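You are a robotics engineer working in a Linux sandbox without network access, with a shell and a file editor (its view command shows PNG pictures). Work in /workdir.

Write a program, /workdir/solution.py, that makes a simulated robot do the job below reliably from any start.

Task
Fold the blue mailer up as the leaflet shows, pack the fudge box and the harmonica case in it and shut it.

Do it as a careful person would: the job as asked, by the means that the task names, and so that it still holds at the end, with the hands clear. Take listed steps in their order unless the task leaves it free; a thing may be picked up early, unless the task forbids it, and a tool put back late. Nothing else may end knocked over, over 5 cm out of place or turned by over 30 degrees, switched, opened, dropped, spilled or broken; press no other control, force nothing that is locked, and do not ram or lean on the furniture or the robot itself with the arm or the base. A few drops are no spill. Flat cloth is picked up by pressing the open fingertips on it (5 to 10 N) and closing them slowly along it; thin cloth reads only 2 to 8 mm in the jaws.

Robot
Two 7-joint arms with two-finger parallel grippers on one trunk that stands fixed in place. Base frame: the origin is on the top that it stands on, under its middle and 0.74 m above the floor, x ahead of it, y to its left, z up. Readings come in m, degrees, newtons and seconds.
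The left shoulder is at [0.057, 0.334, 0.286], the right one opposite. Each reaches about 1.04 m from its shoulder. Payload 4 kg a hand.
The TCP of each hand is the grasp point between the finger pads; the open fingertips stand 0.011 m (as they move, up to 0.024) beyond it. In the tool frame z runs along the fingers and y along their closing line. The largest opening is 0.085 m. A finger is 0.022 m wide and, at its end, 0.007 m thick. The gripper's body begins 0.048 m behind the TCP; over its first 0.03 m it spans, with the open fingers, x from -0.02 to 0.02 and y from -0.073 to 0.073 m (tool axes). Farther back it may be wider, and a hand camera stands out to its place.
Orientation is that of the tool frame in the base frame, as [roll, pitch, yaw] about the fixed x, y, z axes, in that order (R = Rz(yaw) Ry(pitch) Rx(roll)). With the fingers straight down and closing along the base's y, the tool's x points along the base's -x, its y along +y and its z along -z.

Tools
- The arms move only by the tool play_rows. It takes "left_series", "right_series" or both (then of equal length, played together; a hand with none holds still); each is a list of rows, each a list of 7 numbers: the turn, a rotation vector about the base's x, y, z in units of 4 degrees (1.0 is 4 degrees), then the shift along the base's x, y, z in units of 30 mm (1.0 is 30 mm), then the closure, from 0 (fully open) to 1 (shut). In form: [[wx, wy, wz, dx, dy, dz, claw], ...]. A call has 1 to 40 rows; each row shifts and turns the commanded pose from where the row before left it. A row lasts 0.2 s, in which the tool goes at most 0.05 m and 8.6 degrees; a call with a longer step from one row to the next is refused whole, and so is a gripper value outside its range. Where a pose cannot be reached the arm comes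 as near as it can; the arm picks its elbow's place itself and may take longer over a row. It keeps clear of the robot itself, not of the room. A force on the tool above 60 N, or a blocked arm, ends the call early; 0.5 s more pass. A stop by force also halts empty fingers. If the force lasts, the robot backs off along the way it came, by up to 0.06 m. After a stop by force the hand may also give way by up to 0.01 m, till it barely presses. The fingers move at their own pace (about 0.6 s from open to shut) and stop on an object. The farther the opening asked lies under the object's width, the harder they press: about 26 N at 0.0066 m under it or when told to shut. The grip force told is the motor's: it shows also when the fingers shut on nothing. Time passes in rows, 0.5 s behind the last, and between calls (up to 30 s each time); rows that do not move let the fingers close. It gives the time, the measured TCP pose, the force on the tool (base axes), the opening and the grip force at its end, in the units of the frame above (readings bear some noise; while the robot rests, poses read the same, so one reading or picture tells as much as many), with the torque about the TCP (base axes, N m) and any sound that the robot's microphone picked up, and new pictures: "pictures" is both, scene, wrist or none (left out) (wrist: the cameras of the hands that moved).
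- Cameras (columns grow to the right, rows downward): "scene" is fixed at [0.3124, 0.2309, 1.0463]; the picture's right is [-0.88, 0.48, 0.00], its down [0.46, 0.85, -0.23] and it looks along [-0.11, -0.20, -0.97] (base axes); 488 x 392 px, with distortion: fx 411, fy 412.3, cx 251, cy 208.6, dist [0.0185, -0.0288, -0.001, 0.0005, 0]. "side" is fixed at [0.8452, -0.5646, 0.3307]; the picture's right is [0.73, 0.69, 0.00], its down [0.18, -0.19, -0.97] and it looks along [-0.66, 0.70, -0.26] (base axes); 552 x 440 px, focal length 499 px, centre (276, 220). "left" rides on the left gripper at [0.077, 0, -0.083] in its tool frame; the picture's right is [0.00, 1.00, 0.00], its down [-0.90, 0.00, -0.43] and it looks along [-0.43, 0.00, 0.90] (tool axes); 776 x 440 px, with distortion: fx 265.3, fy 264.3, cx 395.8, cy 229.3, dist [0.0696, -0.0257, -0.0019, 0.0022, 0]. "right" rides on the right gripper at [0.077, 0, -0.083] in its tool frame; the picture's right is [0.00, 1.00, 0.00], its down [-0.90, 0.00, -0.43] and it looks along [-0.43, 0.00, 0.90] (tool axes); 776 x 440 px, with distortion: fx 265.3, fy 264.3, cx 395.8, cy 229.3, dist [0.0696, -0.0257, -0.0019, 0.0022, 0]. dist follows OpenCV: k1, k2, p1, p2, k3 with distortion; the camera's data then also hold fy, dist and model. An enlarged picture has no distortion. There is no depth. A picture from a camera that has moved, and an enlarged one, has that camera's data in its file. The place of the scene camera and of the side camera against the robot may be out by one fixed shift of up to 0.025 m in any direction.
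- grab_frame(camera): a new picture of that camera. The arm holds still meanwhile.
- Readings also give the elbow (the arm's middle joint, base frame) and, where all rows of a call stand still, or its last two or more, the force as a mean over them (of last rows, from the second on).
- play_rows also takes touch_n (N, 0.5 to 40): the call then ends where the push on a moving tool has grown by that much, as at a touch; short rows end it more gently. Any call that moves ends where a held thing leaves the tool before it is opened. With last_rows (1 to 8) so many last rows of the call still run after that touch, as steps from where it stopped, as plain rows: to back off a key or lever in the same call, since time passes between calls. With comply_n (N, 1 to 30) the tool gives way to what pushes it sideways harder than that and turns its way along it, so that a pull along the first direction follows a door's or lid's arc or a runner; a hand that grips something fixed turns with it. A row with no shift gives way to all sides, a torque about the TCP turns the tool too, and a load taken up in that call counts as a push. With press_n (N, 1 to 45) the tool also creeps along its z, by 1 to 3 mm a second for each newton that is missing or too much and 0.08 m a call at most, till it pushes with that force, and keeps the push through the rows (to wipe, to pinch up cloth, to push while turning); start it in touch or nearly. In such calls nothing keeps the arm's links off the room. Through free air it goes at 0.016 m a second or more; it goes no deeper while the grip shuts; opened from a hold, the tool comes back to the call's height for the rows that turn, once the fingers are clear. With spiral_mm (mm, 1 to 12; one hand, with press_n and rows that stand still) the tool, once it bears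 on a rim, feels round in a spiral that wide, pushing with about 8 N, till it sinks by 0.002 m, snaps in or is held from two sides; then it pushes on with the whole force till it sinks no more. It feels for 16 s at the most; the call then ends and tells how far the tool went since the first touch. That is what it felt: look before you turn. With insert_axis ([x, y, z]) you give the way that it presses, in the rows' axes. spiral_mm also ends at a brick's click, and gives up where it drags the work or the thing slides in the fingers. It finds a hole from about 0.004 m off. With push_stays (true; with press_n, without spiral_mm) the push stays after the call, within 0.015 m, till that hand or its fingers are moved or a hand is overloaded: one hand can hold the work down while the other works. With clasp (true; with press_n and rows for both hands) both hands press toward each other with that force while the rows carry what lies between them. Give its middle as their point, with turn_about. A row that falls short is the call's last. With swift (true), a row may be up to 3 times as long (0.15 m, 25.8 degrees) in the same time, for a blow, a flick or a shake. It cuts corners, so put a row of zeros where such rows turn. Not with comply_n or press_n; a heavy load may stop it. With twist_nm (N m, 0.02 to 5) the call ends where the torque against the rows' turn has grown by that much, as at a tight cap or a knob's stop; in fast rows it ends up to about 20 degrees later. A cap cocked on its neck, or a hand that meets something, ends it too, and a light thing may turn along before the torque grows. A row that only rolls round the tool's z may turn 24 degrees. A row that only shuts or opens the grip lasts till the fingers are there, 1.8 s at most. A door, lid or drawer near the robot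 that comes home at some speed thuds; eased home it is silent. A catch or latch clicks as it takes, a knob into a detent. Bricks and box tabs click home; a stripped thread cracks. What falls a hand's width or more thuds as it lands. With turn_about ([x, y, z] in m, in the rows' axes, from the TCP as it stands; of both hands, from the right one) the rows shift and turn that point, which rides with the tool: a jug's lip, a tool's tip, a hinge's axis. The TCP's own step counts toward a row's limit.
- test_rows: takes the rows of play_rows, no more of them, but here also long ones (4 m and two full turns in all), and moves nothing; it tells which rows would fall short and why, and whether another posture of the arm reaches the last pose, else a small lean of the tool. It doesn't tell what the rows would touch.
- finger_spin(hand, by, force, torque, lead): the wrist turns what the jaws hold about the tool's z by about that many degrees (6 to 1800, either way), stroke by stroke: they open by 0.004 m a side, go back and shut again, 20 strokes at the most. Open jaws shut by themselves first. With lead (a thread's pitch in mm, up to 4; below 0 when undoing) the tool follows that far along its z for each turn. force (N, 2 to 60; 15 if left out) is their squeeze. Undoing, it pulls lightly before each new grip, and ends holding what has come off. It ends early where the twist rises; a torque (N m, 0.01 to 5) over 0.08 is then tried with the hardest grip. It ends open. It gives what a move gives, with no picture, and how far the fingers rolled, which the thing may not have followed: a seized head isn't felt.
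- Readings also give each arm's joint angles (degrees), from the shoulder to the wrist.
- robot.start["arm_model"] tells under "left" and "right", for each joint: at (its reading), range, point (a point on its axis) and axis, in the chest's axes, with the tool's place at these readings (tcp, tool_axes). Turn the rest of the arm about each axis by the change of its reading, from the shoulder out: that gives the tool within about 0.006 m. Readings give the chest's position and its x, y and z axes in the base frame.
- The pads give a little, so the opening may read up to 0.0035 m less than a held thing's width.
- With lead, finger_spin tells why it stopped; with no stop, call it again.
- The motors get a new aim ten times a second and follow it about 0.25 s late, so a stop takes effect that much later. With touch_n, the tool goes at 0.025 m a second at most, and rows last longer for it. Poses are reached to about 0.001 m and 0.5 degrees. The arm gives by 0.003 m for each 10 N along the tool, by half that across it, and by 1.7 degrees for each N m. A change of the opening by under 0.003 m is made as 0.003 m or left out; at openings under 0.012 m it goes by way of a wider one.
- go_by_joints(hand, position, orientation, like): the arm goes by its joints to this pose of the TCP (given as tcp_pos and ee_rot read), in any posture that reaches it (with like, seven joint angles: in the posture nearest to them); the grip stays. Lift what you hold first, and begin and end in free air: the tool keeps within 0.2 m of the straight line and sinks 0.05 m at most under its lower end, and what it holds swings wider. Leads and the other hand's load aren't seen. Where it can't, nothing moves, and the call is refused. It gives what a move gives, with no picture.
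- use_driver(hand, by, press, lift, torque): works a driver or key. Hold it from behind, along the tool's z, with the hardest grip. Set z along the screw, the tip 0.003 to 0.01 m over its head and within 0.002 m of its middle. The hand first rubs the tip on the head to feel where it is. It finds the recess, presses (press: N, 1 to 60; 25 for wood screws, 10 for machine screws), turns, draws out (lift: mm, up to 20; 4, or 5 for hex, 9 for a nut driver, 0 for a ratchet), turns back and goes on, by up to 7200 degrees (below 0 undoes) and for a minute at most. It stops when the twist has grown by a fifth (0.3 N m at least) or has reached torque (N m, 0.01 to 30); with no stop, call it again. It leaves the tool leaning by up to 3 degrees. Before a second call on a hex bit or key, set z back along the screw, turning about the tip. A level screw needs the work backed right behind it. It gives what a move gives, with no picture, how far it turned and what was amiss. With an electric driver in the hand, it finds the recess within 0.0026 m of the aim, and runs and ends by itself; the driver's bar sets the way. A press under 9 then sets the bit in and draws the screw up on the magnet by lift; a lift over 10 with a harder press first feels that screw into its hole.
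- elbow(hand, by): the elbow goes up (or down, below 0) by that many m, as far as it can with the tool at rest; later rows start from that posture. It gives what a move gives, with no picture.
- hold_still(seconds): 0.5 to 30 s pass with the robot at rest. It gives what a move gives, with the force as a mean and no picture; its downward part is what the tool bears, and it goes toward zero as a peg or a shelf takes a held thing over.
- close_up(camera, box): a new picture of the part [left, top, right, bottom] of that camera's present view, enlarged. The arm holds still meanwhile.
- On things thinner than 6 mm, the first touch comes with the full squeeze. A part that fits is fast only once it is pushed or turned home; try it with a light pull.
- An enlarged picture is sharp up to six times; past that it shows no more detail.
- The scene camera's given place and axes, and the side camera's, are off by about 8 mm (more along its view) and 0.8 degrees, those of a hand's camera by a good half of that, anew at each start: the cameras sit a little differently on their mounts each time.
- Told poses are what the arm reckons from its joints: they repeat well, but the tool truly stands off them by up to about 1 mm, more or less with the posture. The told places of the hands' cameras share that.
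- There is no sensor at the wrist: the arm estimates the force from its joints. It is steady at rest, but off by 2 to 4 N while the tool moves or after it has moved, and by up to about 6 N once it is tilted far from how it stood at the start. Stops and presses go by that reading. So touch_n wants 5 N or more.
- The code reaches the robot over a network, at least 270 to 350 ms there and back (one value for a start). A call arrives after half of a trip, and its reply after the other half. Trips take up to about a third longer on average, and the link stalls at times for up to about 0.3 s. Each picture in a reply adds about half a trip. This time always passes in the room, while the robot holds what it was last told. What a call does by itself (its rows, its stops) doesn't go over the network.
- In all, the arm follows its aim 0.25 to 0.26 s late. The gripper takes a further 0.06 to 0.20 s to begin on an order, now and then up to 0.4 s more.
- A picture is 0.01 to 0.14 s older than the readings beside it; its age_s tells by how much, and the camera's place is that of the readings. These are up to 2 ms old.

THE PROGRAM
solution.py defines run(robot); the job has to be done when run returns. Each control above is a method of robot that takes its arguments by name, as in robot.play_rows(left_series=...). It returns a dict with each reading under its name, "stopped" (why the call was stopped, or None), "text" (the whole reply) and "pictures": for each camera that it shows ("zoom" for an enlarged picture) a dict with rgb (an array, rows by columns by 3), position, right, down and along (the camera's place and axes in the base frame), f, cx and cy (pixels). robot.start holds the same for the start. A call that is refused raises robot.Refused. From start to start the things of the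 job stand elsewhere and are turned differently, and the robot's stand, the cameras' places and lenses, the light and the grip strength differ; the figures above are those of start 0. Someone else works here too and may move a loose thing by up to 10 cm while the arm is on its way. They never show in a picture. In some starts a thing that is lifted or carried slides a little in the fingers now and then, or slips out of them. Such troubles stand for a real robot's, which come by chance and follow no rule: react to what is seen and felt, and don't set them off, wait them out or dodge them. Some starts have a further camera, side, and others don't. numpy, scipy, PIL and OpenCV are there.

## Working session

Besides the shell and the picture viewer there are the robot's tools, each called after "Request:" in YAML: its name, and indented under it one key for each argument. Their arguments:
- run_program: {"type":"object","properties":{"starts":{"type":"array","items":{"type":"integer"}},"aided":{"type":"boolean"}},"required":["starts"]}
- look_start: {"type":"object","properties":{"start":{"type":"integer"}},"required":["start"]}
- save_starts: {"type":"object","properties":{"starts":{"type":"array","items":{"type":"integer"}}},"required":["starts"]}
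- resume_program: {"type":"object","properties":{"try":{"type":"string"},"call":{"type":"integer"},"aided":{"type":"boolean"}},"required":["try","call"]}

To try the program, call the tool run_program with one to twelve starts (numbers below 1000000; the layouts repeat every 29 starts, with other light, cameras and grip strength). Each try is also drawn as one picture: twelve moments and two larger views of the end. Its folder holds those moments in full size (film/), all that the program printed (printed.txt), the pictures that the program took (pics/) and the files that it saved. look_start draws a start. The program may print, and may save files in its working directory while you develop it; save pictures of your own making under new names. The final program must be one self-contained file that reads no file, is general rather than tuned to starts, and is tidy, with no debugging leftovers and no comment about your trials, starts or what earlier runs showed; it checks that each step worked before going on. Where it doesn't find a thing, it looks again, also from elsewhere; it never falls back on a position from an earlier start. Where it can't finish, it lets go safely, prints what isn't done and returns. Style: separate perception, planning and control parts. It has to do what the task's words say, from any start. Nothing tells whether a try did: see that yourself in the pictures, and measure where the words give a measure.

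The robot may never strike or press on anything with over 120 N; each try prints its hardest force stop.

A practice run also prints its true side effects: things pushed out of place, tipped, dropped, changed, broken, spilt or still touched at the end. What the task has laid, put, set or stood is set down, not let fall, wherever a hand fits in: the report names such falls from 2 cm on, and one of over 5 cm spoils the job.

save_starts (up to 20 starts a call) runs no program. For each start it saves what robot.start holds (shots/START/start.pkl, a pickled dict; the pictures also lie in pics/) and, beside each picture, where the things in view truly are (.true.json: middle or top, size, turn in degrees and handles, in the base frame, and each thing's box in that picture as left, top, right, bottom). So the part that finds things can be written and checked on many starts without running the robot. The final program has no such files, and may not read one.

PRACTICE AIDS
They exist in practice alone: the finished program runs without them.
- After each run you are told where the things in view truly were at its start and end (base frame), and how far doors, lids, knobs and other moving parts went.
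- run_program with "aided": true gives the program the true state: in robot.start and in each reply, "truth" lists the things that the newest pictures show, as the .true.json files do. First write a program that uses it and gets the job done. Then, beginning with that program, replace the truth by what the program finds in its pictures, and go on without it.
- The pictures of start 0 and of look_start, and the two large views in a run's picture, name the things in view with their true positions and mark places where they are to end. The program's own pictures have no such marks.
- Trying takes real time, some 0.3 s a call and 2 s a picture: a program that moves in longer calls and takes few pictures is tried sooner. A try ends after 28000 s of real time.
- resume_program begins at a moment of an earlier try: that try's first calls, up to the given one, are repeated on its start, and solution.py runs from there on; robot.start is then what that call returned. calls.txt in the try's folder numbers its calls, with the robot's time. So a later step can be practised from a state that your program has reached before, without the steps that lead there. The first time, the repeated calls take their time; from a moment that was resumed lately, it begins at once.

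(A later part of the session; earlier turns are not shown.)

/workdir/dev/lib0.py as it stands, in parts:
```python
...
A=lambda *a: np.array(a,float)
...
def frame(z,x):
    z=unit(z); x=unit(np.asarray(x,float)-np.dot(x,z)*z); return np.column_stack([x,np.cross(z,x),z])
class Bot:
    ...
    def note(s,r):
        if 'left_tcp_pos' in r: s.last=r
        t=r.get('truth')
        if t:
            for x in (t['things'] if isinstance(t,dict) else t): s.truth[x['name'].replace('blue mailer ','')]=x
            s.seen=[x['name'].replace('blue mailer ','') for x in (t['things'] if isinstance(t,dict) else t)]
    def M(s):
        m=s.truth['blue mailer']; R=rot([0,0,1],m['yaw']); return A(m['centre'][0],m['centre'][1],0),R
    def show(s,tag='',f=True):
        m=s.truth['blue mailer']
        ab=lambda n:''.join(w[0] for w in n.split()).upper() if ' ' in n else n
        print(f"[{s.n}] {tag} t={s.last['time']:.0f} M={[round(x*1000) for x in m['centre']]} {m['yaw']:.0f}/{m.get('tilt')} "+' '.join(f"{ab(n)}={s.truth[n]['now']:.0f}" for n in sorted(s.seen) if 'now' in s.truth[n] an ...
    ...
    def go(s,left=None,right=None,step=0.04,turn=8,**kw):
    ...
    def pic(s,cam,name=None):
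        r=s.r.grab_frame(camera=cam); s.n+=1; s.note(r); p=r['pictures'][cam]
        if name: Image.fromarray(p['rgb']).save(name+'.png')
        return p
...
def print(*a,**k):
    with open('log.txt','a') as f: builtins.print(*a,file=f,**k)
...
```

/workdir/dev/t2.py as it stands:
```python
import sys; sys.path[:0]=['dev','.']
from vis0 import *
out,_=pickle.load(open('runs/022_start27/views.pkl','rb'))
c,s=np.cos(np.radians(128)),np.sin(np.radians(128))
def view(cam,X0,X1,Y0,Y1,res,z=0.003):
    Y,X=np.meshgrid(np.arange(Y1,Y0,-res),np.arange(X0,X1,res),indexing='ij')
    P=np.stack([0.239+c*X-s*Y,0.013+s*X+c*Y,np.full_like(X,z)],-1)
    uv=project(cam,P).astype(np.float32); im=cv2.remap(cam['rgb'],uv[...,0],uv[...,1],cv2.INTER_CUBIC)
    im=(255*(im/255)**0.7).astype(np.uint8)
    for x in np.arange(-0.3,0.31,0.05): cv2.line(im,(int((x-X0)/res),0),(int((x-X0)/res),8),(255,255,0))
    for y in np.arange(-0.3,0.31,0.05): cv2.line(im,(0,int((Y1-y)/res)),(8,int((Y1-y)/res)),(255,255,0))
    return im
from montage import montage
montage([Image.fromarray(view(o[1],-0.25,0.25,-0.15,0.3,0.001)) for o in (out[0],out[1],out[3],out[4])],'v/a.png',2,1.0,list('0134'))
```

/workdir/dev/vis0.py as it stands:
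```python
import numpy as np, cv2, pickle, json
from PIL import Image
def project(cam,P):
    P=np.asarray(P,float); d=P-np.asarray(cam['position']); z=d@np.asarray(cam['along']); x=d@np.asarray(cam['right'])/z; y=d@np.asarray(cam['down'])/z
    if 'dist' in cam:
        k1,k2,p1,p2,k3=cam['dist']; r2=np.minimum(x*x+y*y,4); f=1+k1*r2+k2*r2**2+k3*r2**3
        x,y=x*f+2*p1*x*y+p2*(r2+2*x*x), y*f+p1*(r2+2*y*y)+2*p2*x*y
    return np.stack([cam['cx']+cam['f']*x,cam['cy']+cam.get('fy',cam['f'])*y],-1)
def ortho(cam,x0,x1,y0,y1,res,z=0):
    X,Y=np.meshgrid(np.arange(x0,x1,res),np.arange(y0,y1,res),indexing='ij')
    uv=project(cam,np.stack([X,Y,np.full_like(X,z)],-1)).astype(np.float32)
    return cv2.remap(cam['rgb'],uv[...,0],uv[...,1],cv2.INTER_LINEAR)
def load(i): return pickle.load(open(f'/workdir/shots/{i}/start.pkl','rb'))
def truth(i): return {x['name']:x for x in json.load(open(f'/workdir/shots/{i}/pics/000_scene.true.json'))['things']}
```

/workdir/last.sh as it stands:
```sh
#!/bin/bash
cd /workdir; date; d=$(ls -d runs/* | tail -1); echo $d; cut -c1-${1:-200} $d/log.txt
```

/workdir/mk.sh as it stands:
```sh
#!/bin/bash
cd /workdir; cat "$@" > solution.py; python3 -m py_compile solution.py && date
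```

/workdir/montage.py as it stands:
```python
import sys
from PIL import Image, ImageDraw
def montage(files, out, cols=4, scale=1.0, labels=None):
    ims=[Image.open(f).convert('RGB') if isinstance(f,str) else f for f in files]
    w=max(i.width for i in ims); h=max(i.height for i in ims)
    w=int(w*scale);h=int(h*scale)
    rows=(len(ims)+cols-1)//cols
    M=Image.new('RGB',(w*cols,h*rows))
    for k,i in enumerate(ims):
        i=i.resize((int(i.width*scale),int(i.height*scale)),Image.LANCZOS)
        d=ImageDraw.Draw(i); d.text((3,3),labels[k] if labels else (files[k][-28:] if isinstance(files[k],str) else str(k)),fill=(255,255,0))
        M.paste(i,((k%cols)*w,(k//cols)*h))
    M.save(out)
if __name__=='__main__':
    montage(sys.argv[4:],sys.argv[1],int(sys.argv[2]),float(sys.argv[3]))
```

View /workdir/v/a.png

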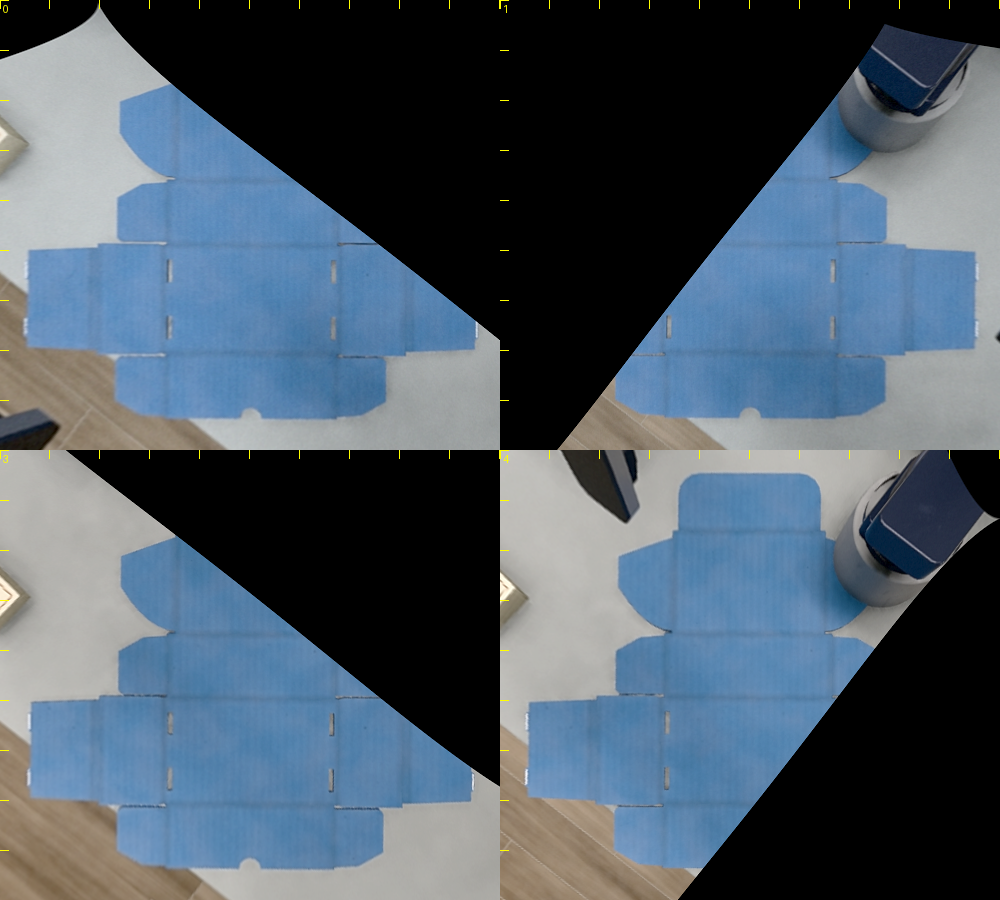

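```bash
cd /workdir; cat >> dev/t2.py <<'E'
res=0.0004
im=view(out[4][1],-0.24,0.12,-0.13,0.29,res); Image.fromarray(im).save('v/b.png')
for k in (4,3,1):
    X0,Y1=-0.24,0.29
    im=view(out[k][1],-0.24,0.24,-0.13,0.29,res).astype(float)
    m=((im[...,2]-im[...,0])>45).astype(np.uint8)
    cs,_=cv2.findContours(m,cv2.RETR_CCOMP,cv2.CHAIN_APPROX_NONE)
    print('view',k)
    for cc in sorted(cs,key=cv2.contourArea)[::-1][:6]:
        if cv2.contourArea(cc)<100: continue
        p=cv2.approxPolyDP(cc,2.0,True)[:,0]
        print(' '.join('(%.0f,%.0f)'%((X0+u*res)*1000,(Y1-v*res)*1000) for u,v in p))
E
python3 dev/t2.py
```

```text
view 4
(56,275) (48,277) (-51,277) (-59,275) (-67,268) (-70,264) (-71,257) (-72,221) (-76,219) (-78,213) (-81,211) (-131,194) (-132,189) (-132,164) (-124,152) (-114,139) (-104,130) (-96,125) (-82,120) (-81,118) (-88,114) (-112,112) (-134,99) (-134,61) (-128,56) (-129,55) (-134,54) (-152,54) (-156,50) (-210,48) (-220,47) (-221,40) (-222,38) (-221,-16) (-223,-18) (-222,-32) (-224,-34) (-222,-37) (-222,-44) (-220,-46) (-181,-48) (-157,-49) (-154,-50) (-153,-53) (-96,-54) (-89,-53) (-88,-56) (-90,-57) (-130,-56) (-132,-57) (-136,-61) (-136,-98) (-110,-113) (-89,-114) (-85,-117) (-47,-117) (28,-24) (85,52) (82,52) (82,54) (83,56) (88,55) (124,101) (106,112) (83,113) (81,116) (76,116) (74,117) (76,120) (86,121) (100,129) (112,140) (116,146) (111,148) (94,162) (88,171) (84,180) (82,191) (84,208) (76,212) (75,214) (74,218) (70,221) (70,255) (69,262) (65,270)
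(113,228) (110,219) (113,219) (114,218) (115,213) (120,204) (124,204) (156,178) (168,172) (179,180) (182,184) (182,187) (181,186) (177,190) (176,189) (173,192) (173,193) (169,195) (167,198) (158,204) (156,206) (133,223) (130,227) (128,233) (116,220) (115,221) (120,228) (117,232)
(-84,40) (-81,38) (-80,36) (-80,19) (-82,16) (-85,16) (-86,18) (-86,37)
(-84,-16) (-82,-16) (-81,-18) (-81,-38) (-83,-39) (-86,-38) (-86,-19)
(-98,55) (-94,57) (-88,57) (-86,54) (-88,53) (-92,53)
(-105,56) (-108,54) (-116,54) (-120,56) (-111,57)
view 3
(-218,46) (-220,21) (-218,16) (-219,-14) (-220,-19) (-220,-36) (-218,-40) (-218,-44) (-214,-46) (-154,-49) (-148,-53) (-132,-54) (-129,-55) (-129,-56) (-131,-59) (-132,-64) (-132,-98) (-120,-106) (-106,-113) (-88,-114) (-82,-116) (-13,-118) (-7,-109) (-4,-107) (1,-107) (6,-109) (11,-117) (16,-118) (74,-118) (82,-118) (85,-116) (106,-115) (130,-103) (132,-101) (132,-64) (128,-58) (129,-57) (151,-57) (153,-52) (218,-50) (220,-49) (220,-42) (222,-40) (222,-22) (219,-16) (176,16) (131,52) (122,52) (122,54) (127,54) (8,151) (-74,215) (-76,212) (-129,194) (-129,165) (-121,151) (-113,141) (-102,131) (-91,124) (-76,119) (-77,118) (-81,117) (-85,114) (-108,112) (-131,98) (-132,62) (-126,55) (-134,54) (-148,54) (-152,50) (-156,50) (-215,48)
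(-81,39) (-79,39) (-77,36) (-77,19) (-79,16) (-82,16) (-83,18) (-83,34)
(-81,-17) (-78,-18) (-78,-22) (-78,-37) (-80,-40) (-83,-38) (-84,-35) (-84,-20)
(80,-18) (82,-18) (83,-21) (84,-36) (83,-40) (81,-42) (78,-39) (78,-34) (78,-20)
(80,38) (84,35) (84,18) (82,14) (78,17) (79,36)
(85,53) (86,55) (114,55) (120,54) (114,52) (95,53) (89,51)
view 1
(224,47) (220,49) (157,52) (153,56) (130,57) (132,59) (136,64) (136,102) (111,116) (88,118) (85,121) (79,122) (81,124) (89,125) (101,131) (114,141) (121,150) (121,151) (112,156) (104,162) (94,174) (90,184) (88,192) (88,207) (-41,46) (-118,-53) (-94,-54) (-88,-52) (-86,-54) (-87,-56) (-119,-55) (-135,-76) (-135,-98) (-133,-100) (-110,-112) (-87,-114) (-83,-116) (-12,-117) (-9,-111) (-6,-108) (-1,-106) (6,-109) (10,-112) (11,-116) (13,-118) (83,-118) (86,-116) (110,-114) (130,-103) (134,-100) (135,-62) (133,-59) (128,-56) (153,-54) (156,-50) (218,-48) (223,-47) (224,-40) (226,-37) (224,-31) (226,-20) (224,-16) (224,13) (226,20) (226,38) (224,42)
(120,252) (108,236) (112,227) (118,223) (123,218) (126,217) (128,215) (151,198) (154,194) (158,192) (164,194) (169,199) (169,201) (172,203) (171,204) (174,205) (174,208) (176,209) (174,210) (175,211) (173,211) (166,215) (164,217) (160,220) (159,222) (146,232) (145,231) (144,233) (142,234) (141,236) (137,237) (135,240) (133,241) (133,242)
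(81,-16) (83,-16) (85,-18) (85,-36) (85,-38) (82,-39) (81,-39) (79,-36) (80,-18)
(82,41) (84,41) (85,39) (85,20) (83,18) (80,19) (80,37)
(-83,-15) (-80,-15) (-79,-16) (-79,-37) (-81,-38) (-84,-37) (-84,-17)
(87,-55) (90,-53) (95,-55) (104,-56) (100,-57) (88,-57)
```

View /workdir/v/b.png

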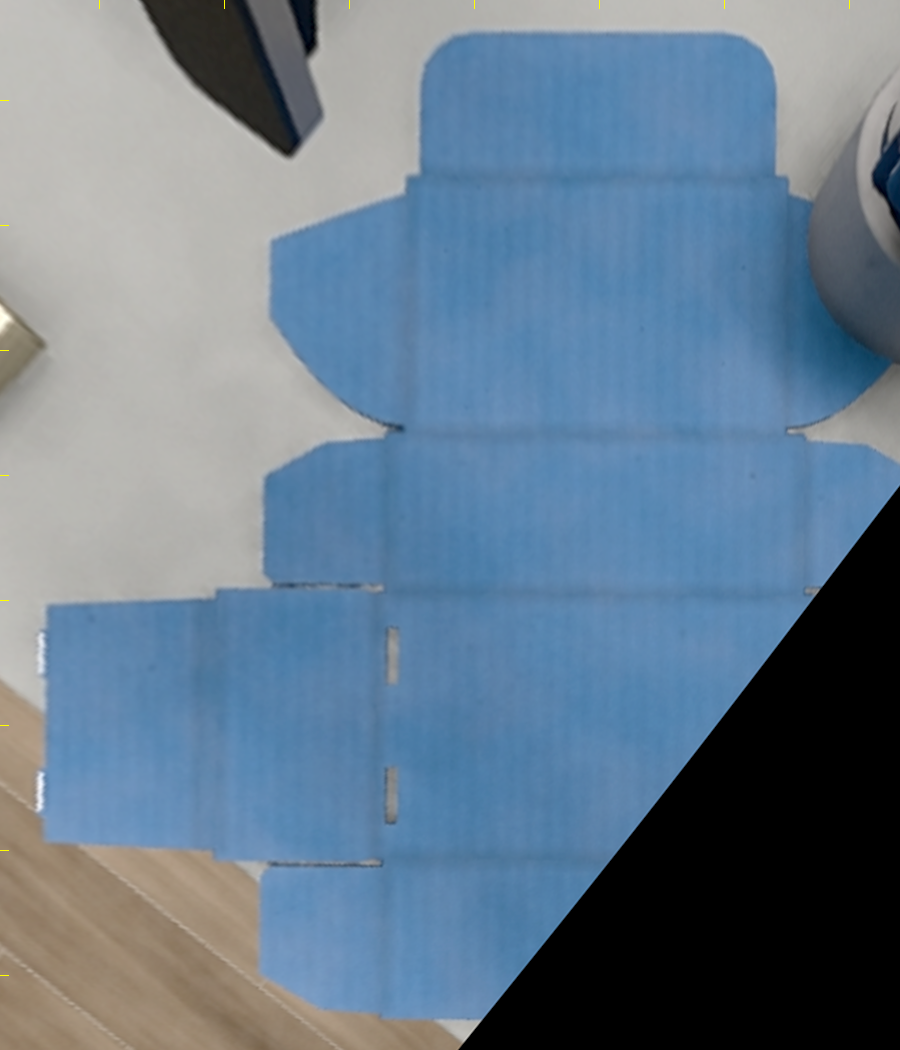

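```bash
cd /workdir; cat > dev/e11.py <<'E'
def run(robot):
    b=Bot(robot); b.pic('scene'); b.show('start'); b.auto=False
    o,R=b.M(); W=lambda x,y,z:o+R@A(x,y,z)
    s,c=sd,cd; b.claw['right']=1
    def pose(t,p):
        T=frame(R@A(0,s(t),-c(t)),R@A(0,-1,0))
        return (p-T@A(0,0,0.024),T,1)
    X=0.035
    def at(a,r=0.048): return pose(15,W(X,-0.054-r*c(a)-0.0015*s(a)-0.011,0.0015+r*s(a)-0.0015*c(a)))
    def fold(a,wait):
        b.go(right=[at(x) for x in range(100,a,10)]+[at(a)]+[(None,)]*2,step=0.012); b.show(f'fold{a}')
        if wait: b.note(robot.hold_still(seconds=wait)); b.show('held')
        b.go(right=[at(x) for x in range(a-10,89,-10)]+[pose(15,W(X,-0.10,0.05))]+[(None,)]*2,step=0.015); b.show(f'  back')
    for w in (0,0,0,5,25,0): fold(130,w)
E
./mk.sh dev/lib0.py dev/e11.py; sed -n 20,27p runs/019_start12/calls.txt
```

```text
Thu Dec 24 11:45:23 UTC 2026
20 36.1 s grab_frame
21 44.0 s play_rows
22 46.0 s play_rows
23 47.6 s play_rows
24 50.1 s play_rows
25 51.9 s play_rows
26 54.1 s play_rows
27 56.9 s play_rows
```

Request:
resume_program:
  try: "019_start12"
  call: 24
  aided: true

```text
start 12: the program ran to its end; ended at 113 s after 15 calls; force stops 0; side effects: gift box is still touched; picture: runs/023_start12/film.png
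truly, at the start (base frame, m): blue mailer middle [0.217, -0.021, 0.002], turned 88.0 degrees; fudge box middle [0.185, -0.355, 0.011], turned 39.0 degrees; blue mailer inside top [0.213, -0.021, 0.003], turned 88.0 degrees; harmonica case middle [0.286, 0.326, 0.011], turned 147.0 degrees; blue mailer left front ear middle [0.299, -0.132, 0.002], turned to -0.0 degrees (shut 90.0, open 0.0); blue mailer right front ear middle [0.305, 0.085, 0.002], turned to -0.0 degrees (shut 90.0, open 0.0); blue mailer left inner wall middle [0.212, -0.213, 0.002], turned to 0.0 degrees (shut 90.0, open 0.0); blue mailer left wall top middle [0.213, -0.178, 0.002], turned to 0.0 degrees (shut 90.0, open 0.0); blue mailer right inner wall middle [0.223, 0.171, 0.002], turned to 0.0 degrees (shut 90.0, open 0.0); blue mailer right wall top middle [0.222, 0.136, 0.002], turned to 0.0 degrees (shut 90.0, open 0.0); blue mailer right outer wall middle [0.221, 0.1, 0.002], turned to -0.0 degrees (shut 90.0, open 0.0); blue mailer front wall middle [0.303, -0.024, 0.002], turned to 0.0 degrees (shut 90.0, open 0.0); blue mailer left outer wall middle [0.214, -0.142, 0.002], turned to -0.0 degrees (shut 90.0, open 0.0); blue mailer right back ear middle [0.135, 0.09, 0.002], turned to 0.0 degrees (shut 90.0, open 0.0); blue mailer left back ear middle [0.129, -0.127, 0.002], turned to 0.0 degrees (shut 90.0, open 0.0)
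truly, at the end (base frame, m): blue mailer middle [0.217, -0.023, 0.002], turned 88.0 degrees; fudge box middle [0.185, -0.355, 0.011], turned 39.0 degrees; blue mailer inside top [0.213, -0.023, 0.003], turned 88.0 degrees; harmonica case middle [0.286, 0.326, 0.011], turned 147.0 degrees; blue mailer back wall middle [0.13, -0.02, 0.002], turned to 0.2 degrees (shut 90.0, open 0.0); blue mailer front wall middle [0.279, -0.025, 0.033], turned to 75.2 degrees (shut 90.0, open 0.0); blue mailer right front ear middle [0.283, 0.084, 0.032], turned to -0.0 degrees (shut 90.0, open 0.0); blue mailer left back ear middle [0.128, -0.129, 0.002], turned to 0.0 degrees (shut 90.0, open 0.0); blue mailer right back ear middle [0.136, 0.089, 0.002], turned to 0.1 degrees (shut 90.0, open 0.0); blue mailer left outer wall middle [0.213, -0.144, 0.002], turned to 0.4 degrees (shut 90.0, open 0.0); blue mailer right outer wall middle [0.221, 0.098, 0.002], turned to 0.4 degrees (shut 90.0, open 0.0); blue mailer lid middle [0.046, -0.017, 0.002], turned to -0.1 degrees (shut 90.0, open 0.0); blue mailer left front ear middle [0.275, -0.134, 0.032], turned to -0.0 degrees (shut 90.0, open 0.0); blue mailer left wall top middle [0.211, -0.18, 0.002], turned to -0.0 degrees (shut 90.0, open 0.0); blue mailer right wall top middle [0.222, 0.134, 0.002], turned to -0.0 degrees (shut 90.0, open 0.0); blue mailer left lid wing middle [0.042, -0.118, 0.002], turned to -0.0 degrees (shut 90.0, open 0.0)
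truly, parts that move: blue mailer left front ear turns from 90 (shut) to 0 (open) degrees: -0 at the start, -0 to -0 on the way, -0 at the end; blue mailer right front ear turns from 90 (shut) to 0 (open) degrees: -0 at the start, -0 to -0 on the way, -0 at the end; blue mailer left inner wall turns from 90 (shut) to 0 (open) degrees: 0 at the start, 0 to 0 on the way, 0 at the end; blue mailer left wall top turns from 90 (shut) to 0 (open) degrees: 0 at the start, 0 to 0 on the way, -0 at the end; blue mailer right inner wall turns from 90 (shut) to 0 (open) degrees: 0 at the start, 0 to 0 on the way, -0 at the end; blue mailer right wall top turns from 90 (shut) to 0 (open) degrees: 0 at the start, 0 to 0 on the way, -0 at the end; blue mailer right outer wall turns from 90 (shut) to 0 (open) degrees: -0 at the start, -0 to 0.5 on the way, 0.4 at the end; blue mailer front wall turns from 90 (shut) to 0 (open) degrees: 0 at the start, 0 to 128 on the way, 75.2 at the end
```

```bash
cd /workdir; ./last.sh 170
```

```text
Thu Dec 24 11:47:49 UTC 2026
runs/023_start12
[1] start t=50 M=[217, -22, 3] 88/2 BW=2 FW=87   l p=[175.6, -21.3, 15.4] F=[-3.4, 2.7, 24.8] | r p=[291.0, 9.0, 68.6] F=[4.7, 3.0, -1.4]
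[2] fold130 t=53 M=[217, -22, 2] 88/0 FW=127   l p=[175.7, -21.3, 15.3] F=[-2.9, 2.3, 24.6] | r p=[258.9, 11.6, 62.9] F=[4.6, 2.4, 0.5]
[3]   back t=55 M=[217, -23, 2] 88/0 FW=65   l p=[175.7, -21.4, 15.3] F=[-3.0, 2.1, 24.5] | r p=[321.9, 8.8, 73.3] F=[-1.0, 1.8, 0.5]
[4] fold130 t=58 M=[217, -23, 2] 88/0 FW=128   l p=[175.7, -21.4, 15.3] F=[-2.8, 2.0, 24.5] | r p=[258.0, 11.9, 63.2] F=[4.4, 1.1, -0.7]
[5]   back t=60 M=[217, -23, 2] 88/0 FW=69   l p=[175.8, -21.5, 15.3] F=[-2.7, 1.9, 24.5] | r p=[322.5, 9.2, 72.9] F=[-0.3, 2.2, -2.4]
[6] fold130 t=63 M=[217, -23, 2] 88/0 FW=128   l p=[175.8, -21.5, 15.3] F=[-2.7, 1.9, 24.4] | r p=[258.1, 11.8, 63.4] F=[4.6, 1.9, 0.9]
[7]   back t=66 M=[217, -23, 2] 88/0 FW=71   l p=[175.8, -21.5, 15.3] F=[-2.6, 1.8, 24.4] | r p=[322.8, 9.3, 73.7] F=[-0.2, 2.2, -2.3]
[8] fold130 t=68 M=[217, -23, 2] 88/0 FW=128   l p=[175.8, -21.6, 15.3] F=[-1.4, 1.4, 24.2] | r p=[257.7, 11.9, 63.2] F=[3.4, 0.7, 2.6]
[8] held t=74 M=[217, -23, 2] 88/0 FW=128   l p=[175.8, -21.6, 15.3] F=[-1.4, 1.4, 24.1] | r p=[258.1, 11.8, 63.5] F=[2.6, 0.2, 2.7]
[9]   back t=76 M=[217, -23, 2] 88/0 FW=75   l p=[175.8, -21.6, 15.3] F=[-1.4, 1.4, 24.2] | r p=[322.3, 9.3, 73.7] F=[-1.0, 1.9, 0.1]
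[10] fold130 t=79 M=[217, -23, 2] 88/0 FW=127   l p=[175.8, -21.6, 15.3] F=[-1.3, 1.4, 24.1] | r p=[258.0, 12.3, 64.1] F=[4.3, 2.2, -0.4]
[10] held t=105 M=[217, -23, 2] 88/0 FW=127   l p=[175.8, -21.7, 15.3] F=[-1.2, 1.2, 23.8] | r p=[257.8, 12.0, 64.2] F=[4.1, 2.6, -0.4]
[11]   back t=107 M=[217, -23, 2] 88/0 FW=75   l p=[175.8, -21.7, 15.3] F=[-1.2, 1.1, 23.8] | r p=[322.1, 8.8, 74.1] F=[-0.6, 1.3, -1.4]
[12] fold130 t=110 M=[217, -23, 2] 88/0 FW=127   l p=[175.8, -21.7, 15.3] F=[-1.3, 1.1, 23.8] | r p=[257.7, 12.5, 64.5] F=[1.3, 1.9, 2.3]
[13]   back t=112 M=[217, -23, 2] 88/0 FW=75   l p=[175.9, -21.7, 15.3] F=[-1.3, 1.0, 23.8] | r p=[322.3, 9.5, 74.4] F=[-0.1, 2.5, -2.1]
```

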